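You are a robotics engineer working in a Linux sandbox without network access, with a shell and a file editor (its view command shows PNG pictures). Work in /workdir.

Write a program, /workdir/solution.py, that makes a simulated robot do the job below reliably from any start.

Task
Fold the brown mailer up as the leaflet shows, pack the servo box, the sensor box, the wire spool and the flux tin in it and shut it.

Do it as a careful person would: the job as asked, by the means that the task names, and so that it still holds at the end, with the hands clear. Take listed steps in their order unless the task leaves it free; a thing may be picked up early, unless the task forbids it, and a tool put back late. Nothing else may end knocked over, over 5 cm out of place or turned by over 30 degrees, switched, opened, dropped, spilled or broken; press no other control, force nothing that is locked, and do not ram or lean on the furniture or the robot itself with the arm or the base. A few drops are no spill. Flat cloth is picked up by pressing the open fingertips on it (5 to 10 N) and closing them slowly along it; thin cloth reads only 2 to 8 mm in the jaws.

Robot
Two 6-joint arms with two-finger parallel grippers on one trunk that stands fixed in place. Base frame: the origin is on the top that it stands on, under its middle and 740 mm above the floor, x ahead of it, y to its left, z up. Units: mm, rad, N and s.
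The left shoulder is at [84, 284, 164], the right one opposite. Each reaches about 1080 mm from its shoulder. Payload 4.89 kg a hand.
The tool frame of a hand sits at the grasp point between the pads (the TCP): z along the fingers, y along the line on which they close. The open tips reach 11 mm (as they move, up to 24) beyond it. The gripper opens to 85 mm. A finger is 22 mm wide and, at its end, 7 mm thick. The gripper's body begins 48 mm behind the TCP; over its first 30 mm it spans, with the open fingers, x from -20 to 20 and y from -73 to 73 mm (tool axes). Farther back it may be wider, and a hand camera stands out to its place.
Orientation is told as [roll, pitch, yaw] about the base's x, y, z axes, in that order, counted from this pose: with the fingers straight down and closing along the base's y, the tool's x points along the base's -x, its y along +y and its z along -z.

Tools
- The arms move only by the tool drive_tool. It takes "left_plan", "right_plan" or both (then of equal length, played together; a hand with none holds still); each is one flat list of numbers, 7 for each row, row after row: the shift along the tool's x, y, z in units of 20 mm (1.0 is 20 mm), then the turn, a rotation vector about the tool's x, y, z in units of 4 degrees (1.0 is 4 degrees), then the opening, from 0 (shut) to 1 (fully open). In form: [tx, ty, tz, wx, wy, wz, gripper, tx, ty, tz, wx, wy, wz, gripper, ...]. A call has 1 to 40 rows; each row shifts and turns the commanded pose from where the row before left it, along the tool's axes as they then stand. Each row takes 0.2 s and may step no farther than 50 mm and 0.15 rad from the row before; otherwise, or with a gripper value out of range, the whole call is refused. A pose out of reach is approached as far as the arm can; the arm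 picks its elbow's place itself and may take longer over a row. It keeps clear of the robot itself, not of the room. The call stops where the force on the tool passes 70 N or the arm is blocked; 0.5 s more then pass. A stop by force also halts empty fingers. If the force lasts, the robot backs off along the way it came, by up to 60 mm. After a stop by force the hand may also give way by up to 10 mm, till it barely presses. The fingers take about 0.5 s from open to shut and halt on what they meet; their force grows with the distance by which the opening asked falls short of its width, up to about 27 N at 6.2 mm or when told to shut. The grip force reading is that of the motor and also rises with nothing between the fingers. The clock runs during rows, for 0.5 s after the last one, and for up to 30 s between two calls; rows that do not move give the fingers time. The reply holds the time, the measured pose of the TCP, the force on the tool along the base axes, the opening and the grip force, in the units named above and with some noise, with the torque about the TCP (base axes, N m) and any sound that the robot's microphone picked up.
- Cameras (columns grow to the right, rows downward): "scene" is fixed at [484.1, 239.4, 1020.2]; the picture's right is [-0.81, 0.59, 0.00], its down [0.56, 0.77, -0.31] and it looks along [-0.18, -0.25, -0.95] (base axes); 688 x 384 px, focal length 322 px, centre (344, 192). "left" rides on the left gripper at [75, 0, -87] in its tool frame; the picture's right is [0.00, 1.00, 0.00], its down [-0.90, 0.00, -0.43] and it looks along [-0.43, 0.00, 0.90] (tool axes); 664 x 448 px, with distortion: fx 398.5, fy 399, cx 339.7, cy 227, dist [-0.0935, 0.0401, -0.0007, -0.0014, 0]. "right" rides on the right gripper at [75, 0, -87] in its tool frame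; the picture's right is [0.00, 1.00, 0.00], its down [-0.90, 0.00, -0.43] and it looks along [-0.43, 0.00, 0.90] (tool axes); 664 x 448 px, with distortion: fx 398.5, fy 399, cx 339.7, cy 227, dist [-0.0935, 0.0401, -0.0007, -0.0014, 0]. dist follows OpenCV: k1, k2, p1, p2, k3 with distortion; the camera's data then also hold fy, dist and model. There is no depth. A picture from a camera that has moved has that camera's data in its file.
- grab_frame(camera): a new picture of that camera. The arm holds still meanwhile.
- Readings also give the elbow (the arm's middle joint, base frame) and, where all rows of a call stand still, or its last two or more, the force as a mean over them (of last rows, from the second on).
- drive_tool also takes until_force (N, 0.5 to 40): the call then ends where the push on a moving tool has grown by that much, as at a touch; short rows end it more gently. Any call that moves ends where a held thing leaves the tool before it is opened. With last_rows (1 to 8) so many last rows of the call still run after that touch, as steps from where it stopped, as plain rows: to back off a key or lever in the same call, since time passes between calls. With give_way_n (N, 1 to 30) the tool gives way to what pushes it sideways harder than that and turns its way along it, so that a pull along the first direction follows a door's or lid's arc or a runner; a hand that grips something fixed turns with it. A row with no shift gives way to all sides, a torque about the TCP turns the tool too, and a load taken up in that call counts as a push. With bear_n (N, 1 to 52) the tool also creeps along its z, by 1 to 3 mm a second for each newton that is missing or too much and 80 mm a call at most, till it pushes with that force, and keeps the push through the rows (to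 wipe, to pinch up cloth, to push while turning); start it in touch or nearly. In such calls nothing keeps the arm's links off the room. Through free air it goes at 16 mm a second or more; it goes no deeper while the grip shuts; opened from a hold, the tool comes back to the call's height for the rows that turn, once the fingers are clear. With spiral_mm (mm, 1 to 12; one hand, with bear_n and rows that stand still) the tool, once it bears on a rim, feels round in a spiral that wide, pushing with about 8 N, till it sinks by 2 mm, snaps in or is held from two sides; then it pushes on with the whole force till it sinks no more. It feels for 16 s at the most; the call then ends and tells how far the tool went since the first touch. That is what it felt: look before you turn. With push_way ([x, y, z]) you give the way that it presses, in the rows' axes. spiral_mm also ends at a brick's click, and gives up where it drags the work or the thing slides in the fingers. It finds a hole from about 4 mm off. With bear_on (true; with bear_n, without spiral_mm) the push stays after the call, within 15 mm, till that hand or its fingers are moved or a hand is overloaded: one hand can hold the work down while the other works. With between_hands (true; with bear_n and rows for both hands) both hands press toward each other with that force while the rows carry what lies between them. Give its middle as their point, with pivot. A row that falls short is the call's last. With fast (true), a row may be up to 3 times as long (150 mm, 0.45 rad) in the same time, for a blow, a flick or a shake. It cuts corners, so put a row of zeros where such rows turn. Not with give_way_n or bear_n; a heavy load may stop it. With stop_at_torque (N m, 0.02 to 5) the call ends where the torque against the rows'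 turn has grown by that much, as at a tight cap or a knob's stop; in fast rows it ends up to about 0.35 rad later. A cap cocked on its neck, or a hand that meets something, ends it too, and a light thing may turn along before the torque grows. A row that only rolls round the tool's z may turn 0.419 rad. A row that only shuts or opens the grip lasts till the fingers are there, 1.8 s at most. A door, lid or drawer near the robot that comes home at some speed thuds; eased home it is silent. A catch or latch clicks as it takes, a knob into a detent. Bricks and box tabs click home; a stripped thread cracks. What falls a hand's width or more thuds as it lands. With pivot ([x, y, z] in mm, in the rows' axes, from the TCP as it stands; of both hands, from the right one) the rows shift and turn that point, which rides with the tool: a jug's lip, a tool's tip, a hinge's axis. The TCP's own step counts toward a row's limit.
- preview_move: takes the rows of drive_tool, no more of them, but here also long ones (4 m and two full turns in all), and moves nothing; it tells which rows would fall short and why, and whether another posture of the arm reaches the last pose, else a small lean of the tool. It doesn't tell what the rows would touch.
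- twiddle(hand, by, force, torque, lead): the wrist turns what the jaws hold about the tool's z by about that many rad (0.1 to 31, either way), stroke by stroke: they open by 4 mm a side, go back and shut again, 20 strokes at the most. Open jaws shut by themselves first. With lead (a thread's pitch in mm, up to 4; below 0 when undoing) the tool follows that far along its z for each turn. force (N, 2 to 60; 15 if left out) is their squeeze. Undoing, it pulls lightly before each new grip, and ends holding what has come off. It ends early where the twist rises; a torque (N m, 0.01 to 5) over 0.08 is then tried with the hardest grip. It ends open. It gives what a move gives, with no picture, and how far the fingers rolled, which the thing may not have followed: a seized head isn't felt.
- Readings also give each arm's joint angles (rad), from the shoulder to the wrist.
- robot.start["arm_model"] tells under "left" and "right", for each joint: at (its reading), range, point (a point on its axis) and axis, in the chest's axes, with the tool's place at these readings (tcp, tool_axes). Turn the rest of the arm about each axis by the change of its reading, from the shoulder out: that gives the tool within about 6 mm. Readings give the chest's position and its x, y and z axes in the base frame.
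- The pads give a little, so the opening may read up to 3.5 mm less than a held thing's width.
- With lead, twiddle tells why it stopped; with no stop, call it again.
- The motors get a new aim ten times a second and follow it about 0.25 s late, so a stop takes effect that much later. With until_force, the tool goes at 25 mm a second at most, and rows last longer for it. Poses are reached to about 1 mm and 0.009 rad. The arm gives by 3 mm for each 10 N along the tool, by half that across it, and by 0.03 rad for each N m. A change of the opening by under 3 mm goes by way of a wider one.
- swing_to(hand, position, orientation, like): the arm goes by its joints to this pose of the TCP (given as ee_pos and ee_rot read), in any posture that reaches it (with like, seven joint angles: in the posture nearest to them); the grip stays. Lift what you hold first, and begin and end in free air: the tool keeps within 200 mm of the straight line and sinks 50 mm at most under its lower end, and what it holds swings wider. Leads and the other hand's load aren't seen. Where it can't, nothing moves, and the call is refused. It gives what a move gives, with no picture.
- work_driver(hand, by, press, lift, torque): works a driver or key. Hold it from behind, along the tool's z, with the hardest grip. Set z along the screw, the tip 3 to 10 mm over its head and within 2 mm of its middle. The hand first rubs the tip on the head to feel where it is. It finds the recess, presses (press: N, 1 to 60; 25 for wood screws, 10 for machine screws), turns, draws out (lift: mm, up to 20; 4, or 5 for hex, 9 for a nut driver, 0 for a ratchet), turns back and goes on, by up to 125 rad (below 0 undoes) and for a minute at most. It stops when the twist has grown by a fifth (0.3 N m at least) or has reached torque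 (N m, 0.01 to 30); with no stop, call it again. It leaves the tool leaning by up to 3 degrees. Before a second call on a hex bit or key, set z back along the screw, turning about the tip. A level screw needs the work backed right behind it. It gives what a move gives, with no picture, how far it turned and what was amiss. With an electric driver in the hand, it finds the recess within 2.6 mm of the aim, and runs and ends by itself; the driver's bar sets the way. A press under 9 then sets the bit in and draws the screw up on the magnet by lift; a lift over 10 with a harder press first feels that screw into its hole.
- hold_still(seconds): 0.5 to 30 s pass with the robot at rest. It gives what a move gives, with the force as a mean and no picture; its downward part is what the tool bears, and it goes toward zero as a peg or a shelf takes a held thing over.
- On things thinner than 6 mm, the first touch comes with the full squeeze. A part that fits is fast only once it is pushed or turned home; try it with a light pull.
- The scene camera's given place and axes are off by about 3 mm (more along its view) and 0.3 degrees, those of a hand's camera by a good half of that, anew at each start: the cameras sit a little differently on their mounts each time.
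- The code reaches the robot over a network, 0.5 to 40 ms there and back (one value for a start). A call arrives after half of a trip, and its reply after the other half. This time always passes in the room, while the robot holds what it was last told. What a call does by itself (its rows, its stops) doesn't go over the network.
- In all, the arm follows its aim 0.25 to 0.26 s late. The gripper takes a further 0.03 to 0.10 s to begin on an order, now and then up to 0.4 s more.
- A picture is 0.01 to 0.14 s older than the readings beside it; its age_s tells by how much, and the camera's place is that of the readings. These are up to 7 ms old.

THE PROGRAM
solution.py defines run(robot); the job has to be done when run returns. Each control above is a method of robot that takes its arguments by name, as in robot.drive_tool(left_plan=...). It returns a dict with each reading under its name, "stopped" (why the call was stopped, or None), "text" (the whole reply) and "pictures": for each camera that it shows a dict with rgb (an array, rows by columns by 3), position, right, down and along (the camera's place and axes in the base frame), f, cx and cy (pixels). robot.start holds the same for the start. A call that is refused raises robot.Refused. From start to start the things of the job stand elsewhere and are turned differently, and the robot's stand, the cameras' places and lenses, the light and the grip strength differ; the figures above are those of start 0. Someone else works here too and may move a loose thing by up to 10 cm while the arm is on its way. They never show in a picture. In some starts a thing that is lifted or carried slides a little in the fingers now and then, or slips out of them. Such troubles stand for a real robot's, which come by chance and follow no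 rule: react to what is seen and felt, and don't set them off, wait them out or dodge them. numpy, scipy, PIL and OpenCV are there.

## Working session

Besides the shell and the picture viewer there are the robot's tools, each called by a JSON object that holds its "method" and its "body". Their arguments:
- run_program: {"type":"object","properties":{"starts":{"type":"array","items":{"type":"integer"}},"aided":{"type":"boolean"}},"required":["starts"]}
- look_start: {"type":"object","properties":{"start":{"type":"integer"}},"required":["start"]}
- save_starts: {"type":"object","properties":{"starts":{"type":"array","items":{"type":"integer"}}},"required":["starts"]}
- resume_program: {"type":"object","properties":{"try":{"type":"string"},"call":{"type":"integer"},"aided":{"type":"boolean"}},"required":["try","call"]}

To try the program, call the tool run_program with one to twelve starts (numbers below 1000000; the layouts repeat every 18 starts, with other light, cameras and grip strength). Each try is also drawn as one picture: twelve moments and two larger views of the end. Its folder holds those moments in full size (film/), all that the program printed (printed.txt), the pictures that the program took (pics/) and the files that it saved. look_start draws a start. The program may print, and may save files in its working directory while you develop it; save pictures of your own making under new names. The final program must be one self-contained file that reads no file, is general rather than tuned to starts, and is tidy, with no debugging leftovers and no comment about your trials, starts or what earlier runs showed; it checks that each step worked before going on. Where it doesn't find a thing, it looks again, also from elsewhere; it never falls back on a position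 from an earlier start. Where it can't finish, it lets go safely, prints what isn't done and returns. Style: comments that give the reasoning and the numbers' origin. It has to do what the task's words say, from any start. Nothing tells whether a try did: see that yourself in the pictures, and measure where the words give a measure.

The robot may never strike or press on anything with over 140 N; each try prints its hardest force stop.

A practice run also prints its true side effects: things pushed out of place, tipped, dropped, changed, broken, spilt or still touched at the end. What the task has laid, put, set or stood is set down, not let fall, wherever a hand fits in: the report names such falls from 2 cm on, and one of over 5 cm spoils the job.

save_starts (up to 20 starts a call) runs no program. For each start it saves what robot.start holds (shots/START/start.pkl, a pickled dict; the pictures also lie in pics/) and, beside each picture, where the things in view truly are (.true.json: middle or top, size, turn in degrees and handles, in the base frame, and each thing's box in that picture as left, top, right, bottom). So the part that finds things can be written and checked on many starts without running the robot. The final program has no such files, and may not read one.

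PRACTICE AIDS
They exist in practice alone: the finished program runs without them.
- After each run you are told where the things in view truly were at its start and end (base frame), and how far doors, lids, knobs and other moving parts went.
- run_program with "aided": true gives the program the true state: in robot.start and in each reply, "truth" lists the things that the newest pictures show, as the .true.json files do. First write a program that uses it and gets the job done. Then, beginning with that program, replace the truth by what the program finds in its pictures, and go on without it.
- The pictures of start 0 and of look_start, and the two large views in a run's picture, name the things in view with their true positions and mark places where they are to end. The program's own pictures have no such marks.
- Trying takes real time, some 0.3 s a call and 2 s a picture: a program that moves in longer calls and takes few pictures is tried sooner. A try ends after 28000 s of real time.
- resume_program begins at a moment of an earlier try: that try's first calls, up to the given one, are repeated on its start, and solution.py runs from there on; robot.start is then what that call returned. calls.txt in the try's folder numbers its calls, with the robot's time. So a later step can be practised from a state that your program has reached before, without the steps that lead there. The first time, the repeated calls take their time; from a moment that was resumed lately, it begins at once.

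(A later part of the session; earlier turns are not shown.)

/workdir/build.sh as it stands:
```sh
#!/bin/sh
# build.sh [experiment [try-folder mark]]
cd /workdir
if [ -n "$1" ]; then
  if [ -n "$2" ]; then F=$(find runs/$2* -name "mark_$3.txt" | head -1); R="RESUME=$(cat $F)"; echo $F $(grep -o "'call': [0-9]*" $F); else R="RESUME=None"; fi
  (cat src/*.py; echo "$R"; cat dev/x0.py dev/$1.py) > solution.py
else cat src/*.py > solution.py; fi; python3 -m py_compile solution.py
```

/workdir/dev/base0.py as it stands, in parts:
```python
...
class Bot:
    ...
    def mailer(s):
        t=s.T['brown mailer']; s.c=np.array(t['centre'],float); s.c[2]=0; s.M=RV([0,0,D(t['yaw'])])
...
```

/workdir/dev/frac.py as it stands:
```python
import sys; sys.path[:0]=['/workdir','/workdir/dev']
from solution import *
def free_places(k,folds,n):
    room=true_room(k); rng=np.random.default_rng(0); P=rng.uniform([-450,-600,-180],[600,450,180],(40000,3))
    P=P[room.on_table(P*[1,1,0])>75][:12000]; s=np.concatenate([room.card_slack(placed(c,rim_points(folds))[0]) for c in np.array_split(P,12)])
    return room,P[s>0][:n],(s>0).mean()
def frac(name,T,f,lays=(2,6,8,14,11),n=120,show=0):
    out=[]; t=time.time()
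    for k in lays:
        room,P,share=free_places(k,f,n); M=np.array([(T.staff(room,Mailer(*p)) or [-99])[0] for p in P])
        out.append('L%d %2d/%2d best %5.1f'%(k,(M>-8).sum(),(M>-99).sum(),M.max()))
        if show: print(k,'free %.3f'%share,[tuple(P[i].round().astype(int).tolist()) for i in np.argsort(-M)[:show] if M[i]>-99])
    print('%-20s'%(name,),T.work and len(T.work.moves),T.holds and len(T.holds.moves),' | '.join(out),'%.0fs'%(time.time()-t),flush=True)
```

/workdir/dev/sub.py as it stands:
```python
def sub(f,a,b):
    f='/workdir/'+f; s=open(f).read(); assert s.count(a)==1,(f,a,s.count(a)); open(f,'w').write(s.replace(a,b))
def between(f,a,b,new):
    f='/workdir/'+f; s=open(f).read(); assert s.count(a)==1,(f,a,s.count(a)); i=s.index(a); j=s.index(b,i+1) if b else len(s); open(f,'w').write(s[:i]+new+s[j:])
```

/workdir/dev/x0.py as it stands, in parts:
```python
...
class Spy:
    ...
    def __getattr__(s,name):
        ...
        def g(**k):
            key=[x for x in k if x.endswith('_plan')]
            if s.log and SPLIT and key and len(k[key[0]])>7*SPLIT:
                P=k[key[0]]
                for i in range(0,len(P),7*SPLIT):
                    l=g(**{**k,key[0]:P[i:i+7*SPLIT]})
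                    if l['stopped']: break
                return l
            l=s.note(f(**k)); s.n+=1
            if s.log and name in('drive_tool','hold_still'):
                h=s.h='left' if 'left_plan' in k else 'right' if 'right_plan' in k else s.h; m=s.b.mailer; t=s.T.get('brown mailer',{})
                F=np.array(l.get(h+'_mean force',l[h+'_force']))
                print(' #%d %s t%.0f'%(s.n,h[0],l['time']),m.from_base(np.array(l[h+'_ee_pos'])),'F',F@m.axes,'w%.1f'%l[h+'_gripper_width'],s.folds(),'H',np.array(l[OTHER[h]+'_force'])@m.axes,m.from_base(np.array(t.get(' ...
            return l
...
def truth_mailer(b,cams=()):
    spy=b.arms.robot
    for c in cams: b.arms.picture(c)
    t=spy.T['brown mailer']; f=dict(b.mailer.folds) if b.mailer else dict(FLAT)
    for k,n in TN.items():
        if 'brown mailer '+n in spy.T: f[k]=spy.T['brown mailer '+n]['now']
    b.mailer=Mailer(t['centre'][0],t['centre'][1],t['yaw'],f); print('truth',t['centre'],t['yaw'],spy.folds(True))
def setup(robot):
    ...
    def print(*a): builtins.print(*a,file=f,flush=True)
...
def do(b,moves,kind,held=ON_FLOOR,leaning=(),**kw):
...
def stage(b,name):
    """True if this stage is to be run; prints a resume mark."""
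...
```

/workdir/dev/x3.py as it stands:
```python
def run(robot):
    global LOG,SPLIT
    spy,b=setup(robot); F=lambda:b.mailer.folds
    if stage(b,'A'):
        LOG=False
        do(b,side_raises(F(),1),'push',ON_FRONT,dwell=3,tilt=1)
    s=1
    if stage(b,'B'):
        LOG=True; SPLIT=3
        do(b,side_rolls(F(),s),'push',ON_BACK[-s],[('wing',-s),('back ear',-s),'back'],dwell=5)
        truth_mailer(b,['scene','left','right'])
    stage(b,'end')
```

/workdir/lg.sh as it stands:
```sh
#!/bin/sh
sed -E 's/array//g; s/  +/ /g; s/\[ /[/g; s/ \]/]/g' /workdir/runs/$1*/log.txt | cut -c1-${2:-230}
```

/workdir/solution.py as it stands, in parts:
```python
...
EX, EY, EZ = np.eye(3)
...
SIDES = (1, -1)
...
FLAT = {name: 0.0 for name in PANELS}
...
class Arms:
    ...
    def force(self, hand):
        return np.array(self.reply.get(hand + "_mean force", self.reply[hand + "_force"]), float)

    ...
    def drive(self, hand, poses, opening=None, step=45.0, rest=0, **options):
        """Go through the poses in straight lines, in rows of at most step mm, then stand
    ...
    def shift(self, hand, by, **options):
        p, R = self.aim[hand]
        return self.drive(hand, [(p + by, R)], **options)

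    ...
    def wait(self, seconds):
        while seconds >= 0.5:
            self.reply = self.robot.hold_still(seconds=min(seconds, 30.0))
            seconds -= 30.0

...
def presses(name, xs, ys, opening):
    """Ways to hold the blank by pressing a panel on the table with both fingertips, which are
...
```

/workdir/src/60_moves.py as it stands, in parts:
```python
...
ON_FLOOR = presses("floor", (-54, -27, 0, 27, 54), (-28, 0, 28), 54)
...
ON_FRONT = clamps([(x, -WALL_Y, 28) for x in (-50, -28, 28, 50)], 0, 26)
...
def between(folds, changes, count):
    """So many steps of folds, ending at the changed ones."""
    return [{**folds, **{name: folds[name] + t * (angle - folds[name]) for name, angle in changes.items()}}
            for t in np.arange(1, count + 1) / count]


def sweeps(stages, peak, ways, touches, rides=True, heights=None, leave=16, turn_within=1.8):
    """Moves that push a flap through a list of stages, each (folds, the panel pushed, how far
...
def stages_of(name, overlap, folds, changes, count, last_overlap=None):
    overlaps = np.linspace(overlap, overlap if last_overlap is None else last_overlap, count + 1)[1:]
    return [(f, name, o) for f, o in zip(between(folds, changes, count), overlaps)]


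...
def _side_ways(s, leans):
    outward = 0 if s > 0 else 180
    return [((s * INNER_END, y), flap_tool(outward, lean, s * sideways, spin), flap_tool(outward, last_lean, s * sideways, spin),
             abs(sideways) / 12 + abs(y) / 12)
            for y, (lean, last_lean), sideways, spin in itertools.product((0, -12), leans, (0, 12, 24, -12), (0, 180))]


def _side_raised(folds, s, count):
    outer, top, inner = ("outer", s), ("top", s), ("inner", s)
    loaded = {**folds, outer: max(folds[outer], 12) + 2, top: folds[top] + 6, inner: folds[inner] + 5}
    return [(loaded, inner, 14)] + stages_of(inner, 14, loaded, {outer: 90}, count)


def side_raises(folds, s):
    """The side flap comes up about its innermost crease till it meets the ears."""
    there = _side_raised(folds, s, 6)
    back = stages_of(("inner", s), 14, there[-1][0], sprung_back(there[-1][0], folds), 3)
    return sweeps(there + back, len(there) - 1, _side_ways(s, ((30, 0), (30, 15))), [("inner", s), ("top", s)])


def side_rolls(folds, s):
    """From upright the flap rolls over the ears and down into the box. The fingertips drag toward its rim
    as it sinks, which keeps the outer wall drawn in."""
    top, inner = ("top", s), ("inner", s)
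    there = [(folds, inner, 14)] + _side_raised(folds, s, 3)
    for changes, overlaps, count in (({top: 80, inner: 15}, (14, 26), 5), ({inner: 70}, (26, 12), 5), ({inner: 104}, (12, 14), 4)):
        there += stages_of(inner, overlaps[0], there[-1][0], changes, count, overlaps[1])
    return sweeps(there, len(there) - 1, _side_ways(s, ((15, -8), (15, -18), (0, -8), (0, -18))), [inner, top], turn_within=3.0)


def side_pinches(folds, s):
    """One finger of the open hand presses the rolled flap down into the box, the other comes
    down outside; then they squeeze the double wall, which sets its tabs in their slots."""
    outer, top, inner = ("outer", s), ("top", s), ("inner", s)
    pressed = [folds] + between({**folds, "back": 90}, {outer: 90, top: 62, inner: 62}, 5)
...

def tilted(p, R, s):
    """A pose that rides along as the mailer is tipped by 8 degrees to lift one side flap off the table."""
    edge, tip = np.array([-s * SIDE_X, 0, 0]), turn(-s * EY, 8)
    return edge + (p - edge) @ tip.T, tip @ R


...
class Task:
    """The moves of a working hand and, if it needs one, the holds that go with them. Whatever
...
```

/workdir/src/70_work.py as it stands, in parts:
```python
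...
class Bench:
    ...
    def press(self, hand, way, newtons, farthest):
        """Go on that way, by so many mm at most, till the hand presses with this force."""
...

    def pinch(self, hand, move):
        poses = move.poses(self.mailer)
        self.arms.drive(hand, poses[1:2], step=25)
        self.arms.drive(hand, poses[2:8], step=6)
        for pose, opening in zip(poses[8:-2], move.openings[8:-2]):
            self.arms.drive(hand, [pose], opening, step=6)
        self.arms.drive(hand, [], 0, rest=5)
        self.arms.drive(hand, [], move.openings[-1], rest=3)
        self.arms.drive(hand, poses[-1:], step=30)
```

{"method": "resume_program", "body": {"try": "runs/028_start2", "call": 159, "aided": true}}

```text
start 2: the program ran to its end; ended at 355 s after 0 calls; force stops 0; side effects: none; picture: runs/030_start2/film.png
truly, at the start (base frame, mm): brown mailer middle [323.0, -148.0, 2.0], turned 96.0 degrees; servo box middle [182.0, 310.0, 17.0], turned -95.0 degrees; brown mailer inside top [319.0, -149.0, 3.0], turned 96.0 degrees; sensor box middle [282.0, 203.0, 17.0], turned -105.0 degrees; wire spool middle [168.0, 221.0, 17.0], turned -99.0 degrees; flux tin middle [296.0, 292.0, 17.0], turned -79.0 degrees; packing board middle [234.0, 256.0, 4.0], turned -99.0 degrees; brown mailer right front ear middle [395.0, -26.0, 2.0], turned to -0.0 degrees (shut 90.0, open 0.0); brown mailer front wall middle [408.0, -140.0, 2.0], turned to -0.0 degrees (shut 90.0, open 0.0); brown mailer left front ear middle [418.0, -254.0, 2.0], turned to -0.0 degrees (shut 90.0, open 0.0); brown mailer right outer wall middle [311.0, -26.0, 2.0], turned to -0.0 degrees (shut 90.0, open 0.0); brown mailer right wall top middle [308.0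, 6.0, 2.0], turned to 0.0 degrees (shut 90.0, open 0.0); brown mailer right inner wall middle [305.0, 38.0, 2.0], turned to 0.0 degrees (shut 90.0, open 0.0); brown mailer left outer wall middle [335.0, -270.0, 2.0], turned to -0.0 degrees (shut 90.0, open 0.0); brown mailer left wall top middle [338.0, -302.0, 2.0], turned to 0.0 degrees (shut 90.0, open 0.0); brown mailer right back ear middle [228.0, -42.0, 2.0], turned to 0.0 degrees (shut 90.0, open 0.0)
truly, at the end (base frame, mm): brown mailer middle [298.0, -200.0, 2.0], turned -44.0 degrees; servo box middle [182.0, 310.0, 17.0], turned -95.0 degrees; brown mailer inside top [300.0, -197.0, 3.0], turned -44.0 degrees; sensor box middle [282.0, 203.0, 17.0], turned -105.0 degrees; wire spool middle [168.0, 221.0, 17.0], turned -99.0 degrees; flux tin middle [296.0, 292.0, 17.0], turned -79.0 degrees; brown mailer right wall top middle [409.0, -308.0, 2.0], turned to -0.1 degrees (shut 90.0, open 0.0); brown mailer right inner wall middle [432.0, -330.0, 2.0], turned to -0.0 degrees (shut 90.0, open 0.0); brown mailer right front ear middle [340.0, -287.0, 31.0], turned to 86.8 degrees (shut 90.0, open 0.0); brown mailer right outer wall middle [386.0, -285.0, 2.0], turned to 0.1 degrees (shut 90.0, open 0.0); brown mailer right back ear middle [391.0, -233.0, 35.0], turned to 88.6 degrees (shut 90.0, open 0.0); brown mailer front wall middle [257.0, -242.0, 30.0], turned to 86.5 degrees (shut 90.0, open 0.0); brown mailer right lid wing middle [452.0, -189.0, 95.0], turned to 0.1 degrees (shut 90.0, open 0.0); brown mailer left front ear middle [172.0, -166.0, 29.0], turned to -10.9 degrees (shut 90.0, open 0.0); brown mailer back wall middle [343.0, -153.0, 29.0], turned to 72.3 degrees (shut 90.0, open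 0.0); brown mailer lid middle [377.0, -118.0, 94.0], turned to -29.1 degrees (shut 90.0, open 0.0)
truly, parts that move: brown mailer right front ear turns from 90 (shut) to 0 (open) degrees: -0 at the start, -0 to 86.8 on the way, 86.8 at the end; brown mailer front wall turns from 90 (shut) to 0 (open) degrees: -0 at the start, -0 to 86.5 on the way, 86.5 at the end; brown mailer left front ear turns from 90 (shut) to 0 (open) degrees: -0 at the start, -10.9 to -0 on the way, -10.9 at the end; brown mailer right outer wall turns from 90 (shut) to 0 (open) degrees: -0 at the start, -0 to 0.1 on the way, 0.1 at the end; brown mailer right wall top turns from 90 (shut) to 0 (open) degrees: 0 at the start, -0.1 to 0 on the way, -0.1 at the end; brown mailer right inner wall turns from 90 (shut) to 0 (open) degrees: 0 at the start, 0 to 0 on the way, -0 at the end; brown mailer left outer wall turns from 90 (shut) to 0 (open) degrees: -0 at the start, -0 to -0 on the way, -0 at the end; brown mailer left wall top turns from 90 (shut) to 0 (open) degrees: 0 at the start, 0 to 0 on the way, 0 at the end
```

```bash
cd /workdir && grep -o "'name': '[A-Za-z0-9]*', 'call'" runs/028_start2/mark_A.txt; sed -i "s/stage(b,'A')/stage(b,'roll1')/" dev/x3.py && ./build.sh x3 028 A
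```

```text
'name': 'roll1', 'call'
runs/028_start2/mark_A.txt 'call': 159
```

{"method": "resume_program", "body": {"try": "runs/028_start2", "call": 159, "aided": true}}

```text
start 2: the program ran to its end; ended at 444 s after 52 calls; force stops 0; side effects: none; picture: runs/031_start2/film.png
truly, at the start (base frame, mm): brown mailer middle [323.0, -148.0, 2.0], turned 96.0 degrees; servo box middle [182.0, 310.0, 17.0], turned -95.0 degrees; brown mailer inside top [319.0, -149.0, 3.0], turned 96.0 degrees; sensor box middle [282.0, 203.0, 17.0], turned -105.0 degrees; wire spool middle [168.0, 221.0, 17.0], turned -99.0 degrees; flux tin middle [296.0, 292.0, 17.0], turned -79.0 degrees; packing board middle [234.0, 256.0, 4.0], turned -99.0 degrees; brown mailer right front ear middle [395.0, -26.0, 2.0], turned to -0.0 degrees (shut 90.0, open 0.0); brown mailer front wall middle [408.0, -140.0, 2.0], turned to -0.0 degrees (shut 90.0, open 0.0); brown mailer left front ear middle [418.0, -254.0, 2.0], turned to -0.0 degrees (shut 90.0, open 0.0); brown mailer right outer wall middle [311.0, -26.0, 2.0], turned to -0.0 degrees (shut 90.0, open 0.0); brown mailer right wall top middle [308.0, 6.0, 2.0], turned to 0.0 degrees (shut 90.0, open 0.0); brown mailer right inner wall middle [305.0, 38.0, 2.0], turned to 0.0 degrees (shut 90.0, open 0.0); brown mailer left outer wall middle [335.0, -270.0, 2.0], turned to -0.0 degrees (shut 90.0, open 0.0); brown mailer left wall top middle [338.0, -302.0, 2.0], turned to 0.0 degrees (shut 90.0, open 0.0); brown mailer right back ear middle [228.0, -42.0, 2.0], turned to 0.0 degrees (shut 90.0, open 0.0)
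truly, at the end (base frame, mm): brown mailer middle [301.0, -202.0, 2.0], turned -44.0 degrees; servo box middle [182.0, 310.0, 17.0], turned -95.0 degrees; brown mailer inside top [304.0, -199.0, 3.0], turned -44.0 degrees; sensor box middle [282.0, 203.0, 17.0], turned -105.0 degrees; wire spool middle [168.0, 221.0, 17.0], turned -99.0 degrees; flux tin middle [296.0, 292.0, 17.0], turned -79.0 degrees; brown mailer right inner wall middle [375.0, -273.0, 68.0], turned to 42.0 degrees (shut 90.0, open 0.0); brown mailer left lid wing middle [296.0, -58.0, 103.0], turned to 0.5 degrees (shut 90.0, open 0.0); brown mailer left back ear middle [261.0, -78.0, 29.0], turned to -3.8 degrees (shut 90.0, open 0.0); brown mailer right back ear middle [392.0, -238.0, 33.0], turned to 88.7 degrees (shut 90.0, open 0.0); brown mailer front wall middle [260.0, -245.0, 30.0], turned to 86.1 degrees (shut 90.0, open 0.0); brown mailer right front ear middle [344.0, -290.0, 31.0], turned to 86.9 degrees (shut 90.0, open 0.0); brown mailer back wall middle [343.0, -158.0, 30.0], turned to 80.2 degrees (shut 90.0, open 0.0); brown mailer lid middle [370.0, -130.0, 102.0], turned to -28.3 degrees (shut 90.0, open 0.0); brown mailer left inner wall middle [166.0, -73.0, 3.0], turned to 0.5 degrees (shut 90.0, open 0.0); brown mailer right wall top middle [394.0, -291.0, 50.0], turned to 55.5 degrees (shut 90.0, open 0.0)
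truly, parts that move: brown mailer right front ear turns from 90 (shut) to 0 (open) degrees: -0 at the start, -0 to 90.1 on the way, 86.9 at the end; brown mailer front wall turns from 90 (shut) to 0 (open) degrees: -0 at the start, -0 to 90.9 on the way, 86.1 at the end; brown mailer left front ear turns from 90 (shut) to 0 (open) degrees: -0 at the start, -10.9 to -0 on the way, -10.9 at the end; brown mailer right outer wall turns from 90 (shut) to 0 (open) degrees: -0 at the start, -0 to 90.4 on the way, 88.6 at the end; brown mailer right wall top turns from 90 (shut) to 0 (open) degrees: 0 at the start, -0.1 to 99.2 on the way, 55.5 at the end; brown mailer right inner wall turns from 90 (shut) to 0 (open) degrees: 0 at the start, 0 to 77.6 on the way, 42 at the end; brown mailer left outer wall turns from 90 (shut) to 0 (open) degrees: -0 at the start, -0 to 6.6 on the way, 0.2 at the end; brown mailer left wall top turns from 90 (shut) to 0 (open) degrees: 0 at the start, 0 to 1 on the way, 0.9 at the end
```

```bash
cd /workdir; ./lg.sh 031
```

```text
== STAGE roll1 159
task 0.3s 0.5s (-0.6, 'right', ([221.7, 0. , 43.]), ([-50. , 0. , -86.6]), (([21.8, -56.4, 51.]), ([25.9, 0. , -96.6])))
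truth [298.0, -200.0, 2.0] -44.0 front=89 back=71 lid=-29 tuck?=23 fe+=86 be+=88 fe-=-10 be-?=-7
truth [299.0, -200.0, 2.0] -44.0 front=89 back=71 lid?=-29 tuck?=23 fe+=86 be+=88 o+=47 t+=1 i+=1 fe-=-10 be-?=-7
== STAGE B 179
task 0.5s 0.1s (-11.4, 'right', ([186.8, 0. , 98.3]), ([-25.9, 0. , -96.6]), (([-95.5, 56.4, 33.7]), ([81.9, 0. , -57.4])))
truth [299.0, -201.0, 2.0] -44.0 front?=86 back=90 lid=-28 tuck?=23 fe+?=86 be+?=88 o+?=47 t+=1 i+=1 fe-=-10 be-?=-7
 #185 r t414 [200.5 3.3 100.1] F [0.4 0.4 -0.5] w0.0 o+=46 H [0. 0.7 4.2] [0. 0.] -44.0 
 #186 r t415 [187. 2.1 99.2] F [0.1 0.3 0.] w0.0 o+=47 H [0.3 0.7 3.1] [0. 0.] -44.0 
 #187 r t416 [175.6 3. 108.2] F [0.4 -0.9 -0.4] w0.0 o+=54 H [0.1 1.1 4.4] [0. 0.] -44.0 
 #188 r t417 [155.1 2.9 118.1] F [0.9 1. -0.2] w0.0 o+=65 t+=1 H [0.1 0.1 3.7] [0. 0.] -44.0 
 #189 r t418 [135.9 3.2 124.8] F [-0.3 -0.3 -0.6] w0.0 o+=73 i+=2 H [-1. 1.3 2.7] [0. 0.] -44.0 
 #190 r t420 [116.9 3.2 128.6] F [1. 0.1 -0.5] w0.0 fe+=88 o+=83 t+=2 H [0.7 0.1 3.6] [0. 0.] -44.0 
 #191 r t421 [96.4 3. 131.3] F [0.6 0.4 0.4] w0.0 fe+=90 be+=90 o+=90 t+=6 i+=5 H [1.5 0. 2.9] [0. 0.] -44.0 
 #192 r t422 [78.8 2.8 121.3] F [0.9 0.8 0.9] w0.0 t+=23 i+=13 H [-1.1 -0.3 6.3] [0. 0.] -44.0 
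 #193 r t423 [67.2 2.9 106.8] F [2.1 -0. 2.3] w0.0 t+=47 H [-1.9 0.4 5.3] [0. 0.] -44.0 
 #194 r t424 [60.9 2.1 91.1] F [-0.5 -0.8 2.4] w0.0 t+=72 i+=12 H [-2.4 0.3 4.6] [0. 0.] -44.0 
 #195 r t425 [48.7 3. 77.8] F [0.5 0.3 2.] w0.0 t+=92 i+=9 H [0.4 -0. 2.7] [0. 0.] -44.0 
 #196 r t426 [40.5 1.3 64.9] F [-0.8 0.2 2.7] w0.0 t+=99 i+=18 H [-1. 0.7 3.2] [0. 0.] -44.0 
 #197 r t427 [41.1 1.1 50.8] F [-0.3 1.1 3.] w0.0 i+=37 H [-0.8 -0.1 2.3] [0. 0.] -44.0 
 #198 r t428 [52.1 1.2 41.] F [-2.3 0.5 0.6] w0.0 i+=58 H [3.2 -1.4 1.1] [0.7 0.7] -44.0 
 #199 r t429 [56.8 2. 40.6] F [-10. 1.1 5.6] w0.0 fe+=89 be+=89 o+=89 t+=97 i+=62 H [4.9 -1.8 3.8] [2.1 0.7] -43.0 
 #200 r t430 [64.1 4.6 40.8] F [-24.3 4.6 6.6] w0.0 t+=96 i+=65 H [19.1 -5. 4.8] [9.2 2.] -42.0 
 #201 r t436 [66.6 4.2 41.4] F [-18.7 4.9 5.9] w0.0 t+=87 i+=77 H [16.8 -3.8 4.7] [9.2 2.] -42.0 
 #202 r t437 [53.7 1.7 38.9] F [-0.2 -0.1 0.5] w0.0 t+=87 i+=70 H [3.2 -0.2 5.7] [2.9 1.4] -43.0 
 #203 r t438 [33.5 1. 104.1] F [-0.1 -0.1 -0.5] w0.0 fe+=86 i+=42 H [2.4 0.7 5.2] [2.1 0.7] -44.0 
truth [301.0, -202.0, 2.0] -44.0 front=86 back=90 lid=-28 tuck?=23 fe+=86 be+=88 o+?=88 t+?=87 i+=42 fe-?=-10 be-?=-7
truth [301.0, -202.0, 2.0] -44.0 front=86 back=90 lid=-28 tuck?=23 fe+=86 be+=88 o+?=88 t+?=55 i+=42 fe-?=-10
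== STAGE end 211
```

```bash
cd /workdir && export OMP_NUM_THREADS=1 OPENBLAS_NUM_THREADS=1 && python3 - <<'E'
import sys; sys.path[:0]=['dev']
from sub import *
between('src/60_moves.py','def side_rolls','def tilted','''def side_rolls(folds, s):
    """From upright the flap rolls over the ears and down into the box. As it sinks, the fingertips drag
    toward its rim, which keeps the outer wall drawn in. Its tabs are 2 mm too long to swing freely over the
    floor, so on the last stretch the fingertips rub upward and take the flap's weight off them."""
    top, inner = ("top", s), ("inner", s)
    there = [(folds, inner, 14)] + _side_raised(folds, s, 3)
    for changes, overlaps, count in (({top: 85, inner: 15}, (14, 26), 5), ({inner: 62}, (26, 11), 4),
                                     ({top: 75, inner: 105}, (11, 22), 4)):
        there += stages_of(inner, overlaps[0], there[-1][0], changes, count, overlaps[1])
    ways = _side_ways(s, ((15, -8), (15, -16), (0, -8), (0, -16)))
    return sweeps(there, len(there) - 1, ways, [inner, top], turn_within=3.0)


''')
between('src/70_work.py','    def pinch',None,'''    def roll(self, hand, move, s):
        """Roll a side flap in, rub its tabs over the floor to their slots, and rub them down into these."""
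        arms, poses, out = self.arms, move.poses(self.mailer), s * self.mailer.axes[:, 0]
        arms.drive(hand, poses[1:2], step=25)
        arms.drive(hand, poses[2:move.peak - 3], step=8)
        arms.drive(hand, poses[move.peak - 3:move.peak + 1], step=3, rest=2)
        for _ in range(6):
            missing = 22 + arms.force(hand) @ out
            if missing < 2:
                break
            arms.shift(hand, (out + 0.6 * EZ) * min(0.3 * missing, 3), step=1.5, rest=2)
        arms.wait(2)
        arms.shift(hand, EZ * (poses[move.peak][0][2] - 15 - arms.aim[hand][0][2]), step=2, rest=5)
        arms.drive(hand, poses[-2:-1], step=4)
        arms.drive(hand, poses[-1:], step=30)
''')
open('dev/x3.py','w').write('''def run(robot):
    global LOG,SPLIT
    spy,b=setup(robot); F=lambda:b.mailer.folds
    if stage(b,'roll1'):
        LOG=False
        do(b,side_raises(F(),1),'push',ON_FRONT,dwell=3,tilt=1)
    s=1
    if stage(b,'B'):
        LOG=True; SPLIT=4
        do(b,side_rolls(F(),s),'roll',ON_FLOOR,s=s)
        truth_mailer(b,['scene','left','right'])
    stage(b,'end')
''')
sub('dev/x0.py',"l.get('sound','')","[x for x in l['text'].split('\\n') if 'ound' in x or 'lick' in x] or ''")
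E
./build.sh x3 028 A; cat > /tmp/d.py <<'E'
import sys; sys.path[:0]=['/workdir','/workdir/dev']
from solution import *
from draw import *
from frac import *
f={**FLAT,'front':86,'back':75,'lid':-29,'tuck':23}
for s in SIDES: f.update({('front ear',s):87,('back ear',s):87,('outer',s):48,('top',s):2,('inner',s):2})
M=side_rolls(f,1); T=Task(M,ON_FLOOR)
print(len(M),T.work and len(T.work.moves),T.ideal,len(T.holds.moves))
print(sorted({tuple((h.p[3]+h.R[3][:,2]*20).round()[:2]) for h in T.holds.moves}))
frac('roll',T,f,n=60)
E
python3 /tmp/d.py
```

```text
runs/028_start2/mark_A.txt 'call': 159
64 48 -inf 6
[(np.float64(-54.0), np.float64(0.0)), (np.float64(-27.0), np.float64(0.0)), (np.float64(-0.0), np.float64(0.0))]
roll                 48 6 L2  0/ 0 best -99.0 | L6  0/ 0 best -99.0 | L8  0/ 0 best -99.0 | L14  0/ 0 best -99.0 | L11  0/ 0 best -99.0 14s
```

```bash
cd /workdir && export OMP_NUM_THREADS=1 OPENBLAS_NUM_THREADS=1 && cat > /tmp/d.py <<'E'
import sys; sys.path[:0]=['/workdir','/workdir/dev']
from solution import *
from draw import *
from frac import *
f={**FLAT,'front':86,'back':75,'lid':-29,'tuck':23}
for s in SIDES: f.update({('front ear',s):87,('back ear',s):87,('outer',s):48,('top',s):2,('inner',s):2})
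M=side_rolls(f,1)
H=presses("floor",(-54,-40,-27,-14),(-14,0,14),0)
T=Task(M,H)
print(len(M),T.work and len(T.work.moves),T.ideal,len(T.holds.moves),T.pair_slack.max())
for j in np.argsort(-T.pair_slack.max(0))[:25]:
    h=T.holds.moves[j]; i=T.pair_slack[:,j].argmax(); m=T.work.moves[i]
    print((h.p[3]+h.R[3][:,2]*23.8).round(),(h.R[3][:,2]*100).round(),(h.R[3][:,0]*100).round(),'%.1f'%T.pair_slack[i,j],'%.1f'%T.holds.costs[j],(m.R[-1][:,2]*100).round(),(m.R[-1][:,0]*100).round())
E
python3 /tmp/d.py
```

```text
64 48 -8.580938129652447 287 8.259520898479707
[-54.  14.   6.] [-13. -22. -97.] [-48. -84.  26.] 8.3 2.3 [ 14.  21. -97.] [99. -0. 14.]
[-40.  -0.   8.] [ 23.  41. -88.] [-44. -76. -47.] 6.8 6.4 [ 14. -21. -97.] [99.  0. 14.]
[-40.  -0.   8.] [  0.  47. -88.] [ -0. -88. -47.] 1.8 4.1 [ 14. -21. -97.] [99.  0. 14.]
[-54.  14.   8.] [  0.  47. -88.] [ -0. -88. -47.] 0.7 6.2 [ 14. -21. -97.] [99.  0. 14.]
[-27.  -0.   8.] [ 23.  41. -88.] [-44. -76. -47.] -1.2 6.4 [ 14. -21. -97.] [99.  0. 14.]
[-40.  14.   6.] [ 22. -13. -97.] [-84.  48. -26.] -1.4 0.8 [ 14.  21. -97.] [99. -0. 14.]
[-40.  14.   8.] [ 23.  41. -88.] [-44. -76. -47.] -2.3 1.5 [ 14. -21. -97.] [99.  0. 14.]
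[-27.  14.   8.] [ 41.  23. -88.] [76. 44. 47.] -2.9 2.2 [ 14.  21. -97.] [99. -0. 14.]
[-54. -14.   6.] [-13.  22. -97.] [ 48. -84. -26.] -3.0 3.0 [ 14. -21. -97.] [99. -0. 14.]
[-54. -14.   6.] [-13.  22. -97.] [-48.  84.  26.] -3.0 3.0 [ 14. -21. -97.] [99.  0. 14.]
[-40.  14.   6.] [-13. -22. -97.] [-48. -84.  26.] -3.2 0.8 [ 14.  21. -97.] [99. -0. 14.]
[-40.  14.   8.] [ 47.   0. -88.] [88.  0. 47.] -4.0 5.8 [ 14.  21. -97.] [-99.   0. -14.]
[-27.  14.   6.] [ 26.  -0. -97.] [-97.   0. -26.] -4.6 2.4 [ 14.  21. -97.] [99.  0. 14.]
[-54. -14.   6.] [ -0. -26. -97.] [ -0. -97.  26.] -4.7 0.8 [ 14.  21. -97.] [99. -0. 14.]
[-54.   0.   6.] [-13. -22. -97.] [-48. -84.  26.] -4.8 1.3 [ 14.  21. -97.] [99. -0. 14.]
[-54.  -0.   8.] [-23.  41. -88.] [-44.  76.  47.] -5.2 6.4 [ 14. -21. -97.] [99.  0. 14.]
[-54.  -0.   8.] [-23.  41. -88.] [ 44. -76. -47.] -5.2 6.4 [ 14. -21. -97.] [99.  0. 14.]
[-54.  -0.   6.] [  0.  26. -97.] [ 0. 97. 26.] -5.7 4.7 [ 14. -21. -97.] [99.  0. 14.]
[-54. -14.   8.] [-23. -41. -88.] [-44. -76.  47.] -6.4 2.6 [ 14.  21. -97.] [99. -0. 14.]
[-27.  14.   6.] [ 22. -13. -97.] [-84.  48. -26.] -6.4 2.9 [ 14.  21. -97.] [99. -0. 14.]
[-54.  14.   8.] [  0.  47. -88.] [ 0. 88. 47.] -6.5 6.2 [ 14.   0. -99.] [99.  0. 14.]
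[-14.  -0.   8.] [ 23.  41. -88.] [-44. -76. -47.] -7.0 6.4 [ 14. -21. -97.] [99.  0. 14.]
[-54.  -0.   6.] [  0.  26. -97.] [ -0. -97. -26.] -7.3 4.7 [ 14. -21. -97.] [99.  0. 14.]
[-40.  14.   6.] [ 22.  13. -97.] [-84. -48. -26.] -7.3 1.3 [ 14.  21. -97.] [99. -0. 14.]
[-40.  14.   6.] [ 22.  13. -97.] [84. 48. 26.] -7.3 0.8 [ 14.  21. -97.] [99. -0. 14.]
```

```bash
cd /workdir && export OMP_NUM_THREADS=1 OPENBLAS_NUM_THREADS=1 && python3 - <<'E'
import sys; sys.path[:0]=['dev']
from sub import *
sub('src/70_work.py','''        arms.drive(hand, poses[2:move.peak - 3], step=8)
''','''        arms.drive(hand, poses[2:move.peak - 3], step=8)
        holder = self.holding[0]
        level = arms.aim[holder]
        self.press(holder, -EZ, 18, 12)
''')
sub('src/70_work.py','''        arms.drive(hand, poses[-2:-1], step=4)
        arms.drive(hand, poses[-1:], step=30)
''','''        arms.drive(hand, poses[-2:-1], step=4)
        arms.drive(holder, [level], step=3)
        arms.drive(hand, poses[-1:], step=30)
''')
sub('src/70_work.py','missing = 22 +','missing = 20 +')
open('dev/x3.py','w').write('''def run(robot):
    global LOG,SPLIT
    spy,b=setup(robot); F=lambda:b.mailer.folds
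    if stage(b,'roll1'):
        LOG=False
        do(b,side_raises(F(),1),'push',ON_FRONT,dwell=3,tilt=1)
    s=1
    if 1:
        LOG=True; SPLIT=4
        do(b,side_rolls(F(),s),'roll',ON_FRONT,s=s)
        truth_mailer(b,['scene','left','right'])
    stage(b,'end')
''')
E
./build.sh x3 028 A; cat > /tmp/d.py <<'E'
import sys; sys.path[:0]=['/workdir','/workdir/dev']
from solution import *
from draw import *
from frac import *
f={**FLAT,'front':86,'back':75,'lid':-29,'tuck':23}
for s in SIDES: f.update({('front ear',s):87,('back ear',s):87,('outer',s):48,('top',s):2,('inner',s):2})
M=side_rolls(f,1); H=ON_FRONT
T=Task(M,H)
print(len(M),T.work and len(T.work.moves),T.ideal,len(T.holds.moves),T.pair_slack.max())
for j in np.argsort(-T.pair_slack.max(0))[:12]:
    h=T.holds.moves[j]; i=T.pair_slack[:,j].argmax(); m=T.work.moves[i]
    print((h.p[3]+h.R[3][:,2]*23.8).round(),(h.R[3][:,2]*100).round(),(h.R[3][:,0]*100).round(),'%.1f'%T.pair_slack[i,j],'%.1f'%T.holds.costs[j],(m.R[-1][:,2]*100).round(),(m.R[-1][:,0]*100).round())
frac('roll',T,f,n=40)
E
python3 /tmp/d.py
```

```text
runs/028_start2/mark_A.txt 'call': 159
64 48 -3.774284086834082 12 30.84357842643783
[-50. -56.  28.] [ 26.   0. -97.] [-97.   0. -26.] 30.8 4.3 [ 14. -21. -97.] [99.  0. 14.]
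[-50. -56.  28.] [ 50.   0. -87.] [87.  0. 50.] 28.1 2.5 [ 14. -21. -97.] [99.  0. 14.]
[-28. -56.  28.] [ 26.   0. -97.] [-97.   0. -26.] 16.5 2.1 [ 14. -21. -97.] [99.  0. 14.]
[-28. -56.  28.] [ 50.   0. -87.] [87.  0. 50.] 16.1 2.5 [ 14. -21. -97.] [99.  0. 14.]
[-50. -56.  28.] [   0.    0. -100.] [-100.    0.    0.] 10.7 1.5 [ 14. -21. -97.] [99.  0. 14.]
[-50. -56.  28.] [ 26.   0. -97.] [97.  0. 26.] 6.5 2.1 [ 14. -21. -97.] [99.  0. 14.]
[-28. -56.  28.] [   0.    0. -100.] [-100.    0.    0.] -3.6 1.5 [ 14. -21. -97.] [99.  0. 14.]
[-28. -56.  28.] [ 26.   0. -97.] [97.  0. 26.] -4.8 2.1 [ 14. -21. -97.] [99.  0. 14.]
[-50. -56.  28.] [-26.   0. -97.] [-97.   0.  26.] -11.2 2.1 [ 14. -21. -97.] [99.  0. 14.]
[-28. -56.  28.] [   0.    0. -100.] [100.   0.   0.] -12.7 1.5 [ 14. -21. -97.] [99.  0. 14.]
[-50. -56.  28.] [   0.    0. -100.] [100.   0.   0.] -13.5 1.5 [ 27. -21. -94.] [96.  0. 28.]
[-28. -56.  28.] [-26.   0. -97.] [-97.   0.  26.] -19.1 2.1 [ 14. -21. -97.] [99.  0. 14.]
roll                 48 12 L2  9/12 best  -4.1 | L6  4/ 6 best  -6.1 | L8  5/ 8 best  -4.1 | L14  4/ 6 best  -4.1 | L11 10/14 best  -4.1 17s
```

{"method": "resume_program", "body": {"try": "runs/028_start2", "call": 159, "aided": true}}

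```text
start 2: the program ran to its end; ended at 447 s after 59 calls; force stops 0; side effects: none; picture: runs/032_start2/film.png
truly, at the start (base frame, mm): brown mailer middle [323.0, -148.0, 2.0], turned 96.0 degrees; servo box middle [182.0, 310.0, 17.0], turned -95.0 degrees; brown mailer inside top [319.0, -149.0, 3.0], turned 96.0 degrees; sensor box middle [282.0, 203.0, 17.0], turned -105.0 degrees; wire spool middle [168.0, 221.0, 17.0], turned -99.0 degrees; flux tin middle [296.0, 292.0, 17.0], turned -79.0 degrees; packing board middle [234.0, 256.0, 4.0], turned -99.0 degrees; brown mailer right front ear middle [395.0, -26.0, 2.0], turned to -0.0 degrees (shut 90.0, open 0.0); brown mailer front wall middle [408.0, -140.0, 2.0], turned to -0.0 degrees (shut 90.0, open 0.0); brown mailer left front ear middle [418.0, -254.0, 2.0], turned to -0.0 degrees (shut 90.0, open 0.0); brown mailer right outer wall middle [311.0, -26.0, 2.0], turned to -0.0 degrees (shut 90.0, open 0.0); brown mailer right wall top middle [308.0, 6.0, 2.0], turned to 0.0 degrees (shut 90.0, open 0.0); brown mailer right inner wall middle [305.0, 38.0, 2.0], turned to 0.0 degrees (shut 90.0, open 0.0); brown mailer left outer wall middle [335.0, -270.0, 2.0], turned to -0.0 degrees (shut 90.0, open 0.0); brown mailer left wall top middle [338.0, -302.0, 2.0], turned to 0.0 degrees (shut 90.0, open 0.0); brown mailer right back ear middle [228.0, -42.0, 2.0], turned to 0.0 degrees (shut 90.0, open 0.0)
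truly, at the end (base frame, mm): brown mailer middle [302.0, -206.0, 2.0], turned -44.0 degrees; servo box middle [182.0, 310.0, 17.0], turned -95.0 degrees; brown mailer inside top [305.0, -203.0, 3.0], turned -44.0 degrees; sensor box middle [282.0, 203.0, 17.0], turned -105.0 degrees; wire spool middle [168.0, 221.0, 17.0], turned -99.0 degrees; flux tin middle [296.0, 292.0, 17.0], turned -79.0 degrees; brown mailer right inner wall middle [378.0, -280.0, 69.0], turned to 66.2 degrees (shut 90.0, open 0.0); brown mailer right back ear middle [395.0, -243.0, 34.0], turned to 85.2 degrees (shut 90.0, open 0.0); brown mailer left front ear middle [176.0, -172.0, 29.0], turned to -10.8 degrees (shut 90.0, open 0.0); brown mailer right front ear middle [344.0, -294.0, 31.0], turned to 86.8 degrees (shut 90.0, open 0.0); brown mailer lid middle [376.0, -130.0, 99.0], turned to -29.8 degrees (shut 90.0, open 0.0); brown mailer front wall middle [261.0, -248.0, 30.0], turned to 86.5 degrees (shut 90.0, open 0.0); brown mailer back wall middle [346.0, -161.0, 30.0], turned to 77.5 degrees (shut 90.0, open 0.0); brown mailer right wall top middle [395.0, -297.0, 50.0], turned to 30.4 degrees (shut 90.0, open 0.0); brown mailer right outer wall middle [382.0, -284.0, 24.0], turned to 51.4 degrees (shut 90.0, open 0.0); brown mailer right lid wing middle [450.0, -201.0, 100.0], turned to 0.1 degrees (shut 90.0, open 0.0)
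truly, parts that move: brown mailer right front ear turns from 90 (shut) to 0 (open) degrees: -0 at the start, -0 to 91.5 on the way, 86.8 at the end; brown mailer front wall turns from 90 (shut) to 0 (open) degrees: -0 at the start, -0 to 91 on the way, 86.5 at the end; brown mailer left front ear turns from 90 (shut) to 0 (open) degrees: -0 at the start, -10.9 to -0 on the way, -10.8 at the end; brown mailer right outer wall turns from 90 (shut) to 0 (open) degrees: -0 at the start, -0 to 90.5 on the way, 51.4 at the end; brown mailer right wall top turns from 90 (shut) to 0 (open) degrees: 0 at the start, -0.1 to 63.5 on the way, 30.4 at the end; brown mailer right inner wall turns from 90 (shut) to 0 (open) degrees: 0 at the start, 0 to 112.3 on the way, 66.2 at the end; brown mailer left outer wall turns from 90 (shut) to 0 (open) degrees: -0 at the start, -0 to 6.7 on the way, 0.2 at the end; brown mailer left wall top turns from 90 (shut) to 0 (open) degrees: 0 at the start, 0 to 0.9 on the way, 0.8 at the end
```

```bash
cd /workdir; ./lg.sh 032
```

```text
== STAGE roll1 159
task 0.3s 0.4s (-0.6, 'right', ([221.7, 0. , 43.]), ([-50. , 0. , -86.6]), (([21.8, -56.4, 51.]), ([25.9, 0. , -96.6])))
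truth [298.0, -200.0, 2.0] -44.0 front=89 back=71 lid=-29 tuck?=23 fe+=86 be+=88 fe-=-10 be-?=-7
truth [298.0, -201.0, 2.0] -44.0 front=89 back=71 lid?=-29 tuck?=23 fe+=86 be+=88 o+=47 t+=1 i+=1 fe-=-10 be-?=-7
task 0.4s 0.1s (-2.8, 'right', ([184.5, 0. , 101.6]), ([0., 0., -100.]), (([-39.9, -56.4, 48.6]), ([50. , 0. , -86.6])))
truth [298.0, -201.0, 2.0] -44.0 front=89 back=71 lid?=-29 tuck?=23 fe+=86 be+=88 o+=47 t+=1 i+=1 fe-=-10 be-?=-7
 #185 r t410 [198.2 3.5 103.1] F [0.5 0.1 -0.2] w0.0 H [-0.1 0.2 -0.2] [0. 0.] -44.0 
 #186 r t411 [172.6 3.2 111.5] F [0. 0.4 0.] w0.0 o+=55 H [-0.3 -0.1 -0.4] [0. 0.] -44.0 
 #187 r t412 [147.4 2.9 124.9] F [-0.4 -0.4 1.] w0.0 fe+=87 o+=68 t+=1 i+=1 H [-0.4 -0.3 0.7] [0. 0.] -44.0 
 #188 r t414 [119.6 3.9 131.] F [-0.1 -0.4 -0.5] w0.0 fe+=88 o+=80 t+=3 i+=2 H [-1. 1. -0.5] [0. 0.] -44.0 
 #189 r t415 [94.4 3.6 131.9] F [-0.1 0.9 0.7] w0.0 fe+=90 be+=90 o+=90 t+=6 i+=5 H [-0.6 0. 0.1] [0. 0.] -44.0 
 #190 r t416 [71.6 2.7 115.] F [1.3 0.4 1.5] w0.0 be+=93 t+=34 i+=13 H [-0.6 -0.3 -0.5] [0. 0.] -44.0 
 #191 r t418 [59.3 2.1 94.3] F [0.2 1.2 2.3] w0.0 be+=101 t+=63 i+=17 H [-0.8 -1.5 0.3] [0. 0.] -44.0 
 #192 r t419 [42.5 2.4 73.2] F [1.3 -0.4 4.1] w0.0 lid=-29 fe+=91 be+=96 t+=45 i+=70 H [-1.5 -0.6 -0.7] [0. 0.] -44.0 
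 #193 r t420 [42.5 2.2 57.2] F [-3.2 0.2 10.5] w0.0 fe+=89 be+=92 t+=36 i+=97 H [-1. -0.1 -1.2] [0. 0.] -44.0 
 #194 r t421 [45.5 2.8 52.7] F [-9.3 -1. 23.8] w0.0 be+=89 o+=89 t+=34 i+=105 H [0.5 0.9 0.2] [0.7 0.7] -44.0 
 #195 l t422 [-37.3 -56.4 50.7] F [-1. 0.5 6.] w2.9 i+=106 H [-8.5 0. 21.5] [0.7 0.7] -44.0 
 #196 l t424 [-36.3 -57. 50.5] F [-2.3 3.8 10.1] w3.1 front=89 back=72 fe+=89 H [-6.9 0.4 18.] [1.4 -0.] -44.0 
 #197 l t425 [-36.2 -56.9 50.4] F [-3.4 2.6 15.9] w3.1 H [-6.7 0. 15.4] [1.4 -0.] -44.0 
 #198 r t426 [51.7 2. 48.9] F [-16.1 -0.2 13.6] w0.0 back=73 fe+=89 t+=34 i+=109 H [5.8 2.1 12.5] [5. 0.6] -44.0 
 #199 r t428 [57.5 1. 47.5] F [-23.2 -2.8 9.] w0.0 t+=35 i+=111 H [16.2 2.4 14.4] [8.5 -0.1] -45.0 
 #200 r t429 [64.6 1.6 49.7] F [-19.3 -3.1 6.6] w0.0 front=88 back=74 fe+=89 i+=110 H [15.5 4.5 7.2] [14.9 0.4] -47.0 
 #201 r t430 [64.9 1.6 49.5] F [-19.3 -2.8 5.6] w0.0 H [16. 4.2 7.8] [14.9 0.4] -47.0 
 #202 r t432 [66.1 1.5 48.4] F [-16.3 -2.8 3.7] w0.0 back=75 t+=38 i+=110 H [14.4 4.8 8.3] [14.9 0.4] -47.0 
 #203 r t434 [68.8 1.6 46.2] F [-12.4 -2.4 15.3] w0.0 fe+=89 t+=41 i+=112 H [14.4 5.3 7.9] [14.9 0.4] -47.0 
 #204 r t435 [68.2 2.5 38.8] F [-9.9 1.3 12.5] w0.0 back=76 t+=44 H [13.3 5.2 8.5] [14.9 0.4] -47.0 
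 #205 r t436 [68.6 2.1 37.7] F [-9.5 0.6 11.6] w0.0 back=77 t+=46 H [12.9 4.2 8.7] [14.9 0.4] -47.0 
 #206 r t437 [68.8 1.9 37.2] F [-8.1 0.5 10.1] w0.0 t+=47 i+=111 H [12.2 4.4 7.4] [14.9 0.4] -47.0 
 #207 r t438 [59.8 1.4 44.1] F [-2.4 0.3 -0.1] w0.0 front=89 fe+=89 t+=46 i+=105 H [3.7 1.6 7.1] [10.6 -0.9] -45.0 
 #208 r t439 [54.5 1.2 49.4] F [-0.6 0.5 0.8] w0.0 o+=88 i+=97 H [2.2 1. 6.4] [9.2 -0.9] -45.0 
 #209 l t441 [-37.9 -57.8 49.1] F [0.3 -0.6 0.6] w3.4 front=88 o+=88 t+=45 i+=101 H [-1. 0.3 1.6] [6.4 -0.8] -44.0 1 
 #210 r t442 [42.4 0.7 118.] F [0.5 0.2 -0.5] w0.0 front=88 fe+=86 be+=85 o+=51 t+=30 i+=66 H [-0.4 0.4 -0.5] [6.4 -0.8] -44.0 1 
truth [302.0, -206.0, 3.0] -44.0 front=88 back=78 lid=-29 tuck?=23 fe+=86 be+=85 o+=51 t+=30 i+=66 fe-=-10 be-?=-7
truth [302.0, -206.0, 3.0] -44.0 front=88 back=78 lid=-29 tuck?=23 fe+=86 be+=85 o+=51 t+=30 i+=66 fe-=-10 be-?=-7
== STAGE end 218
```

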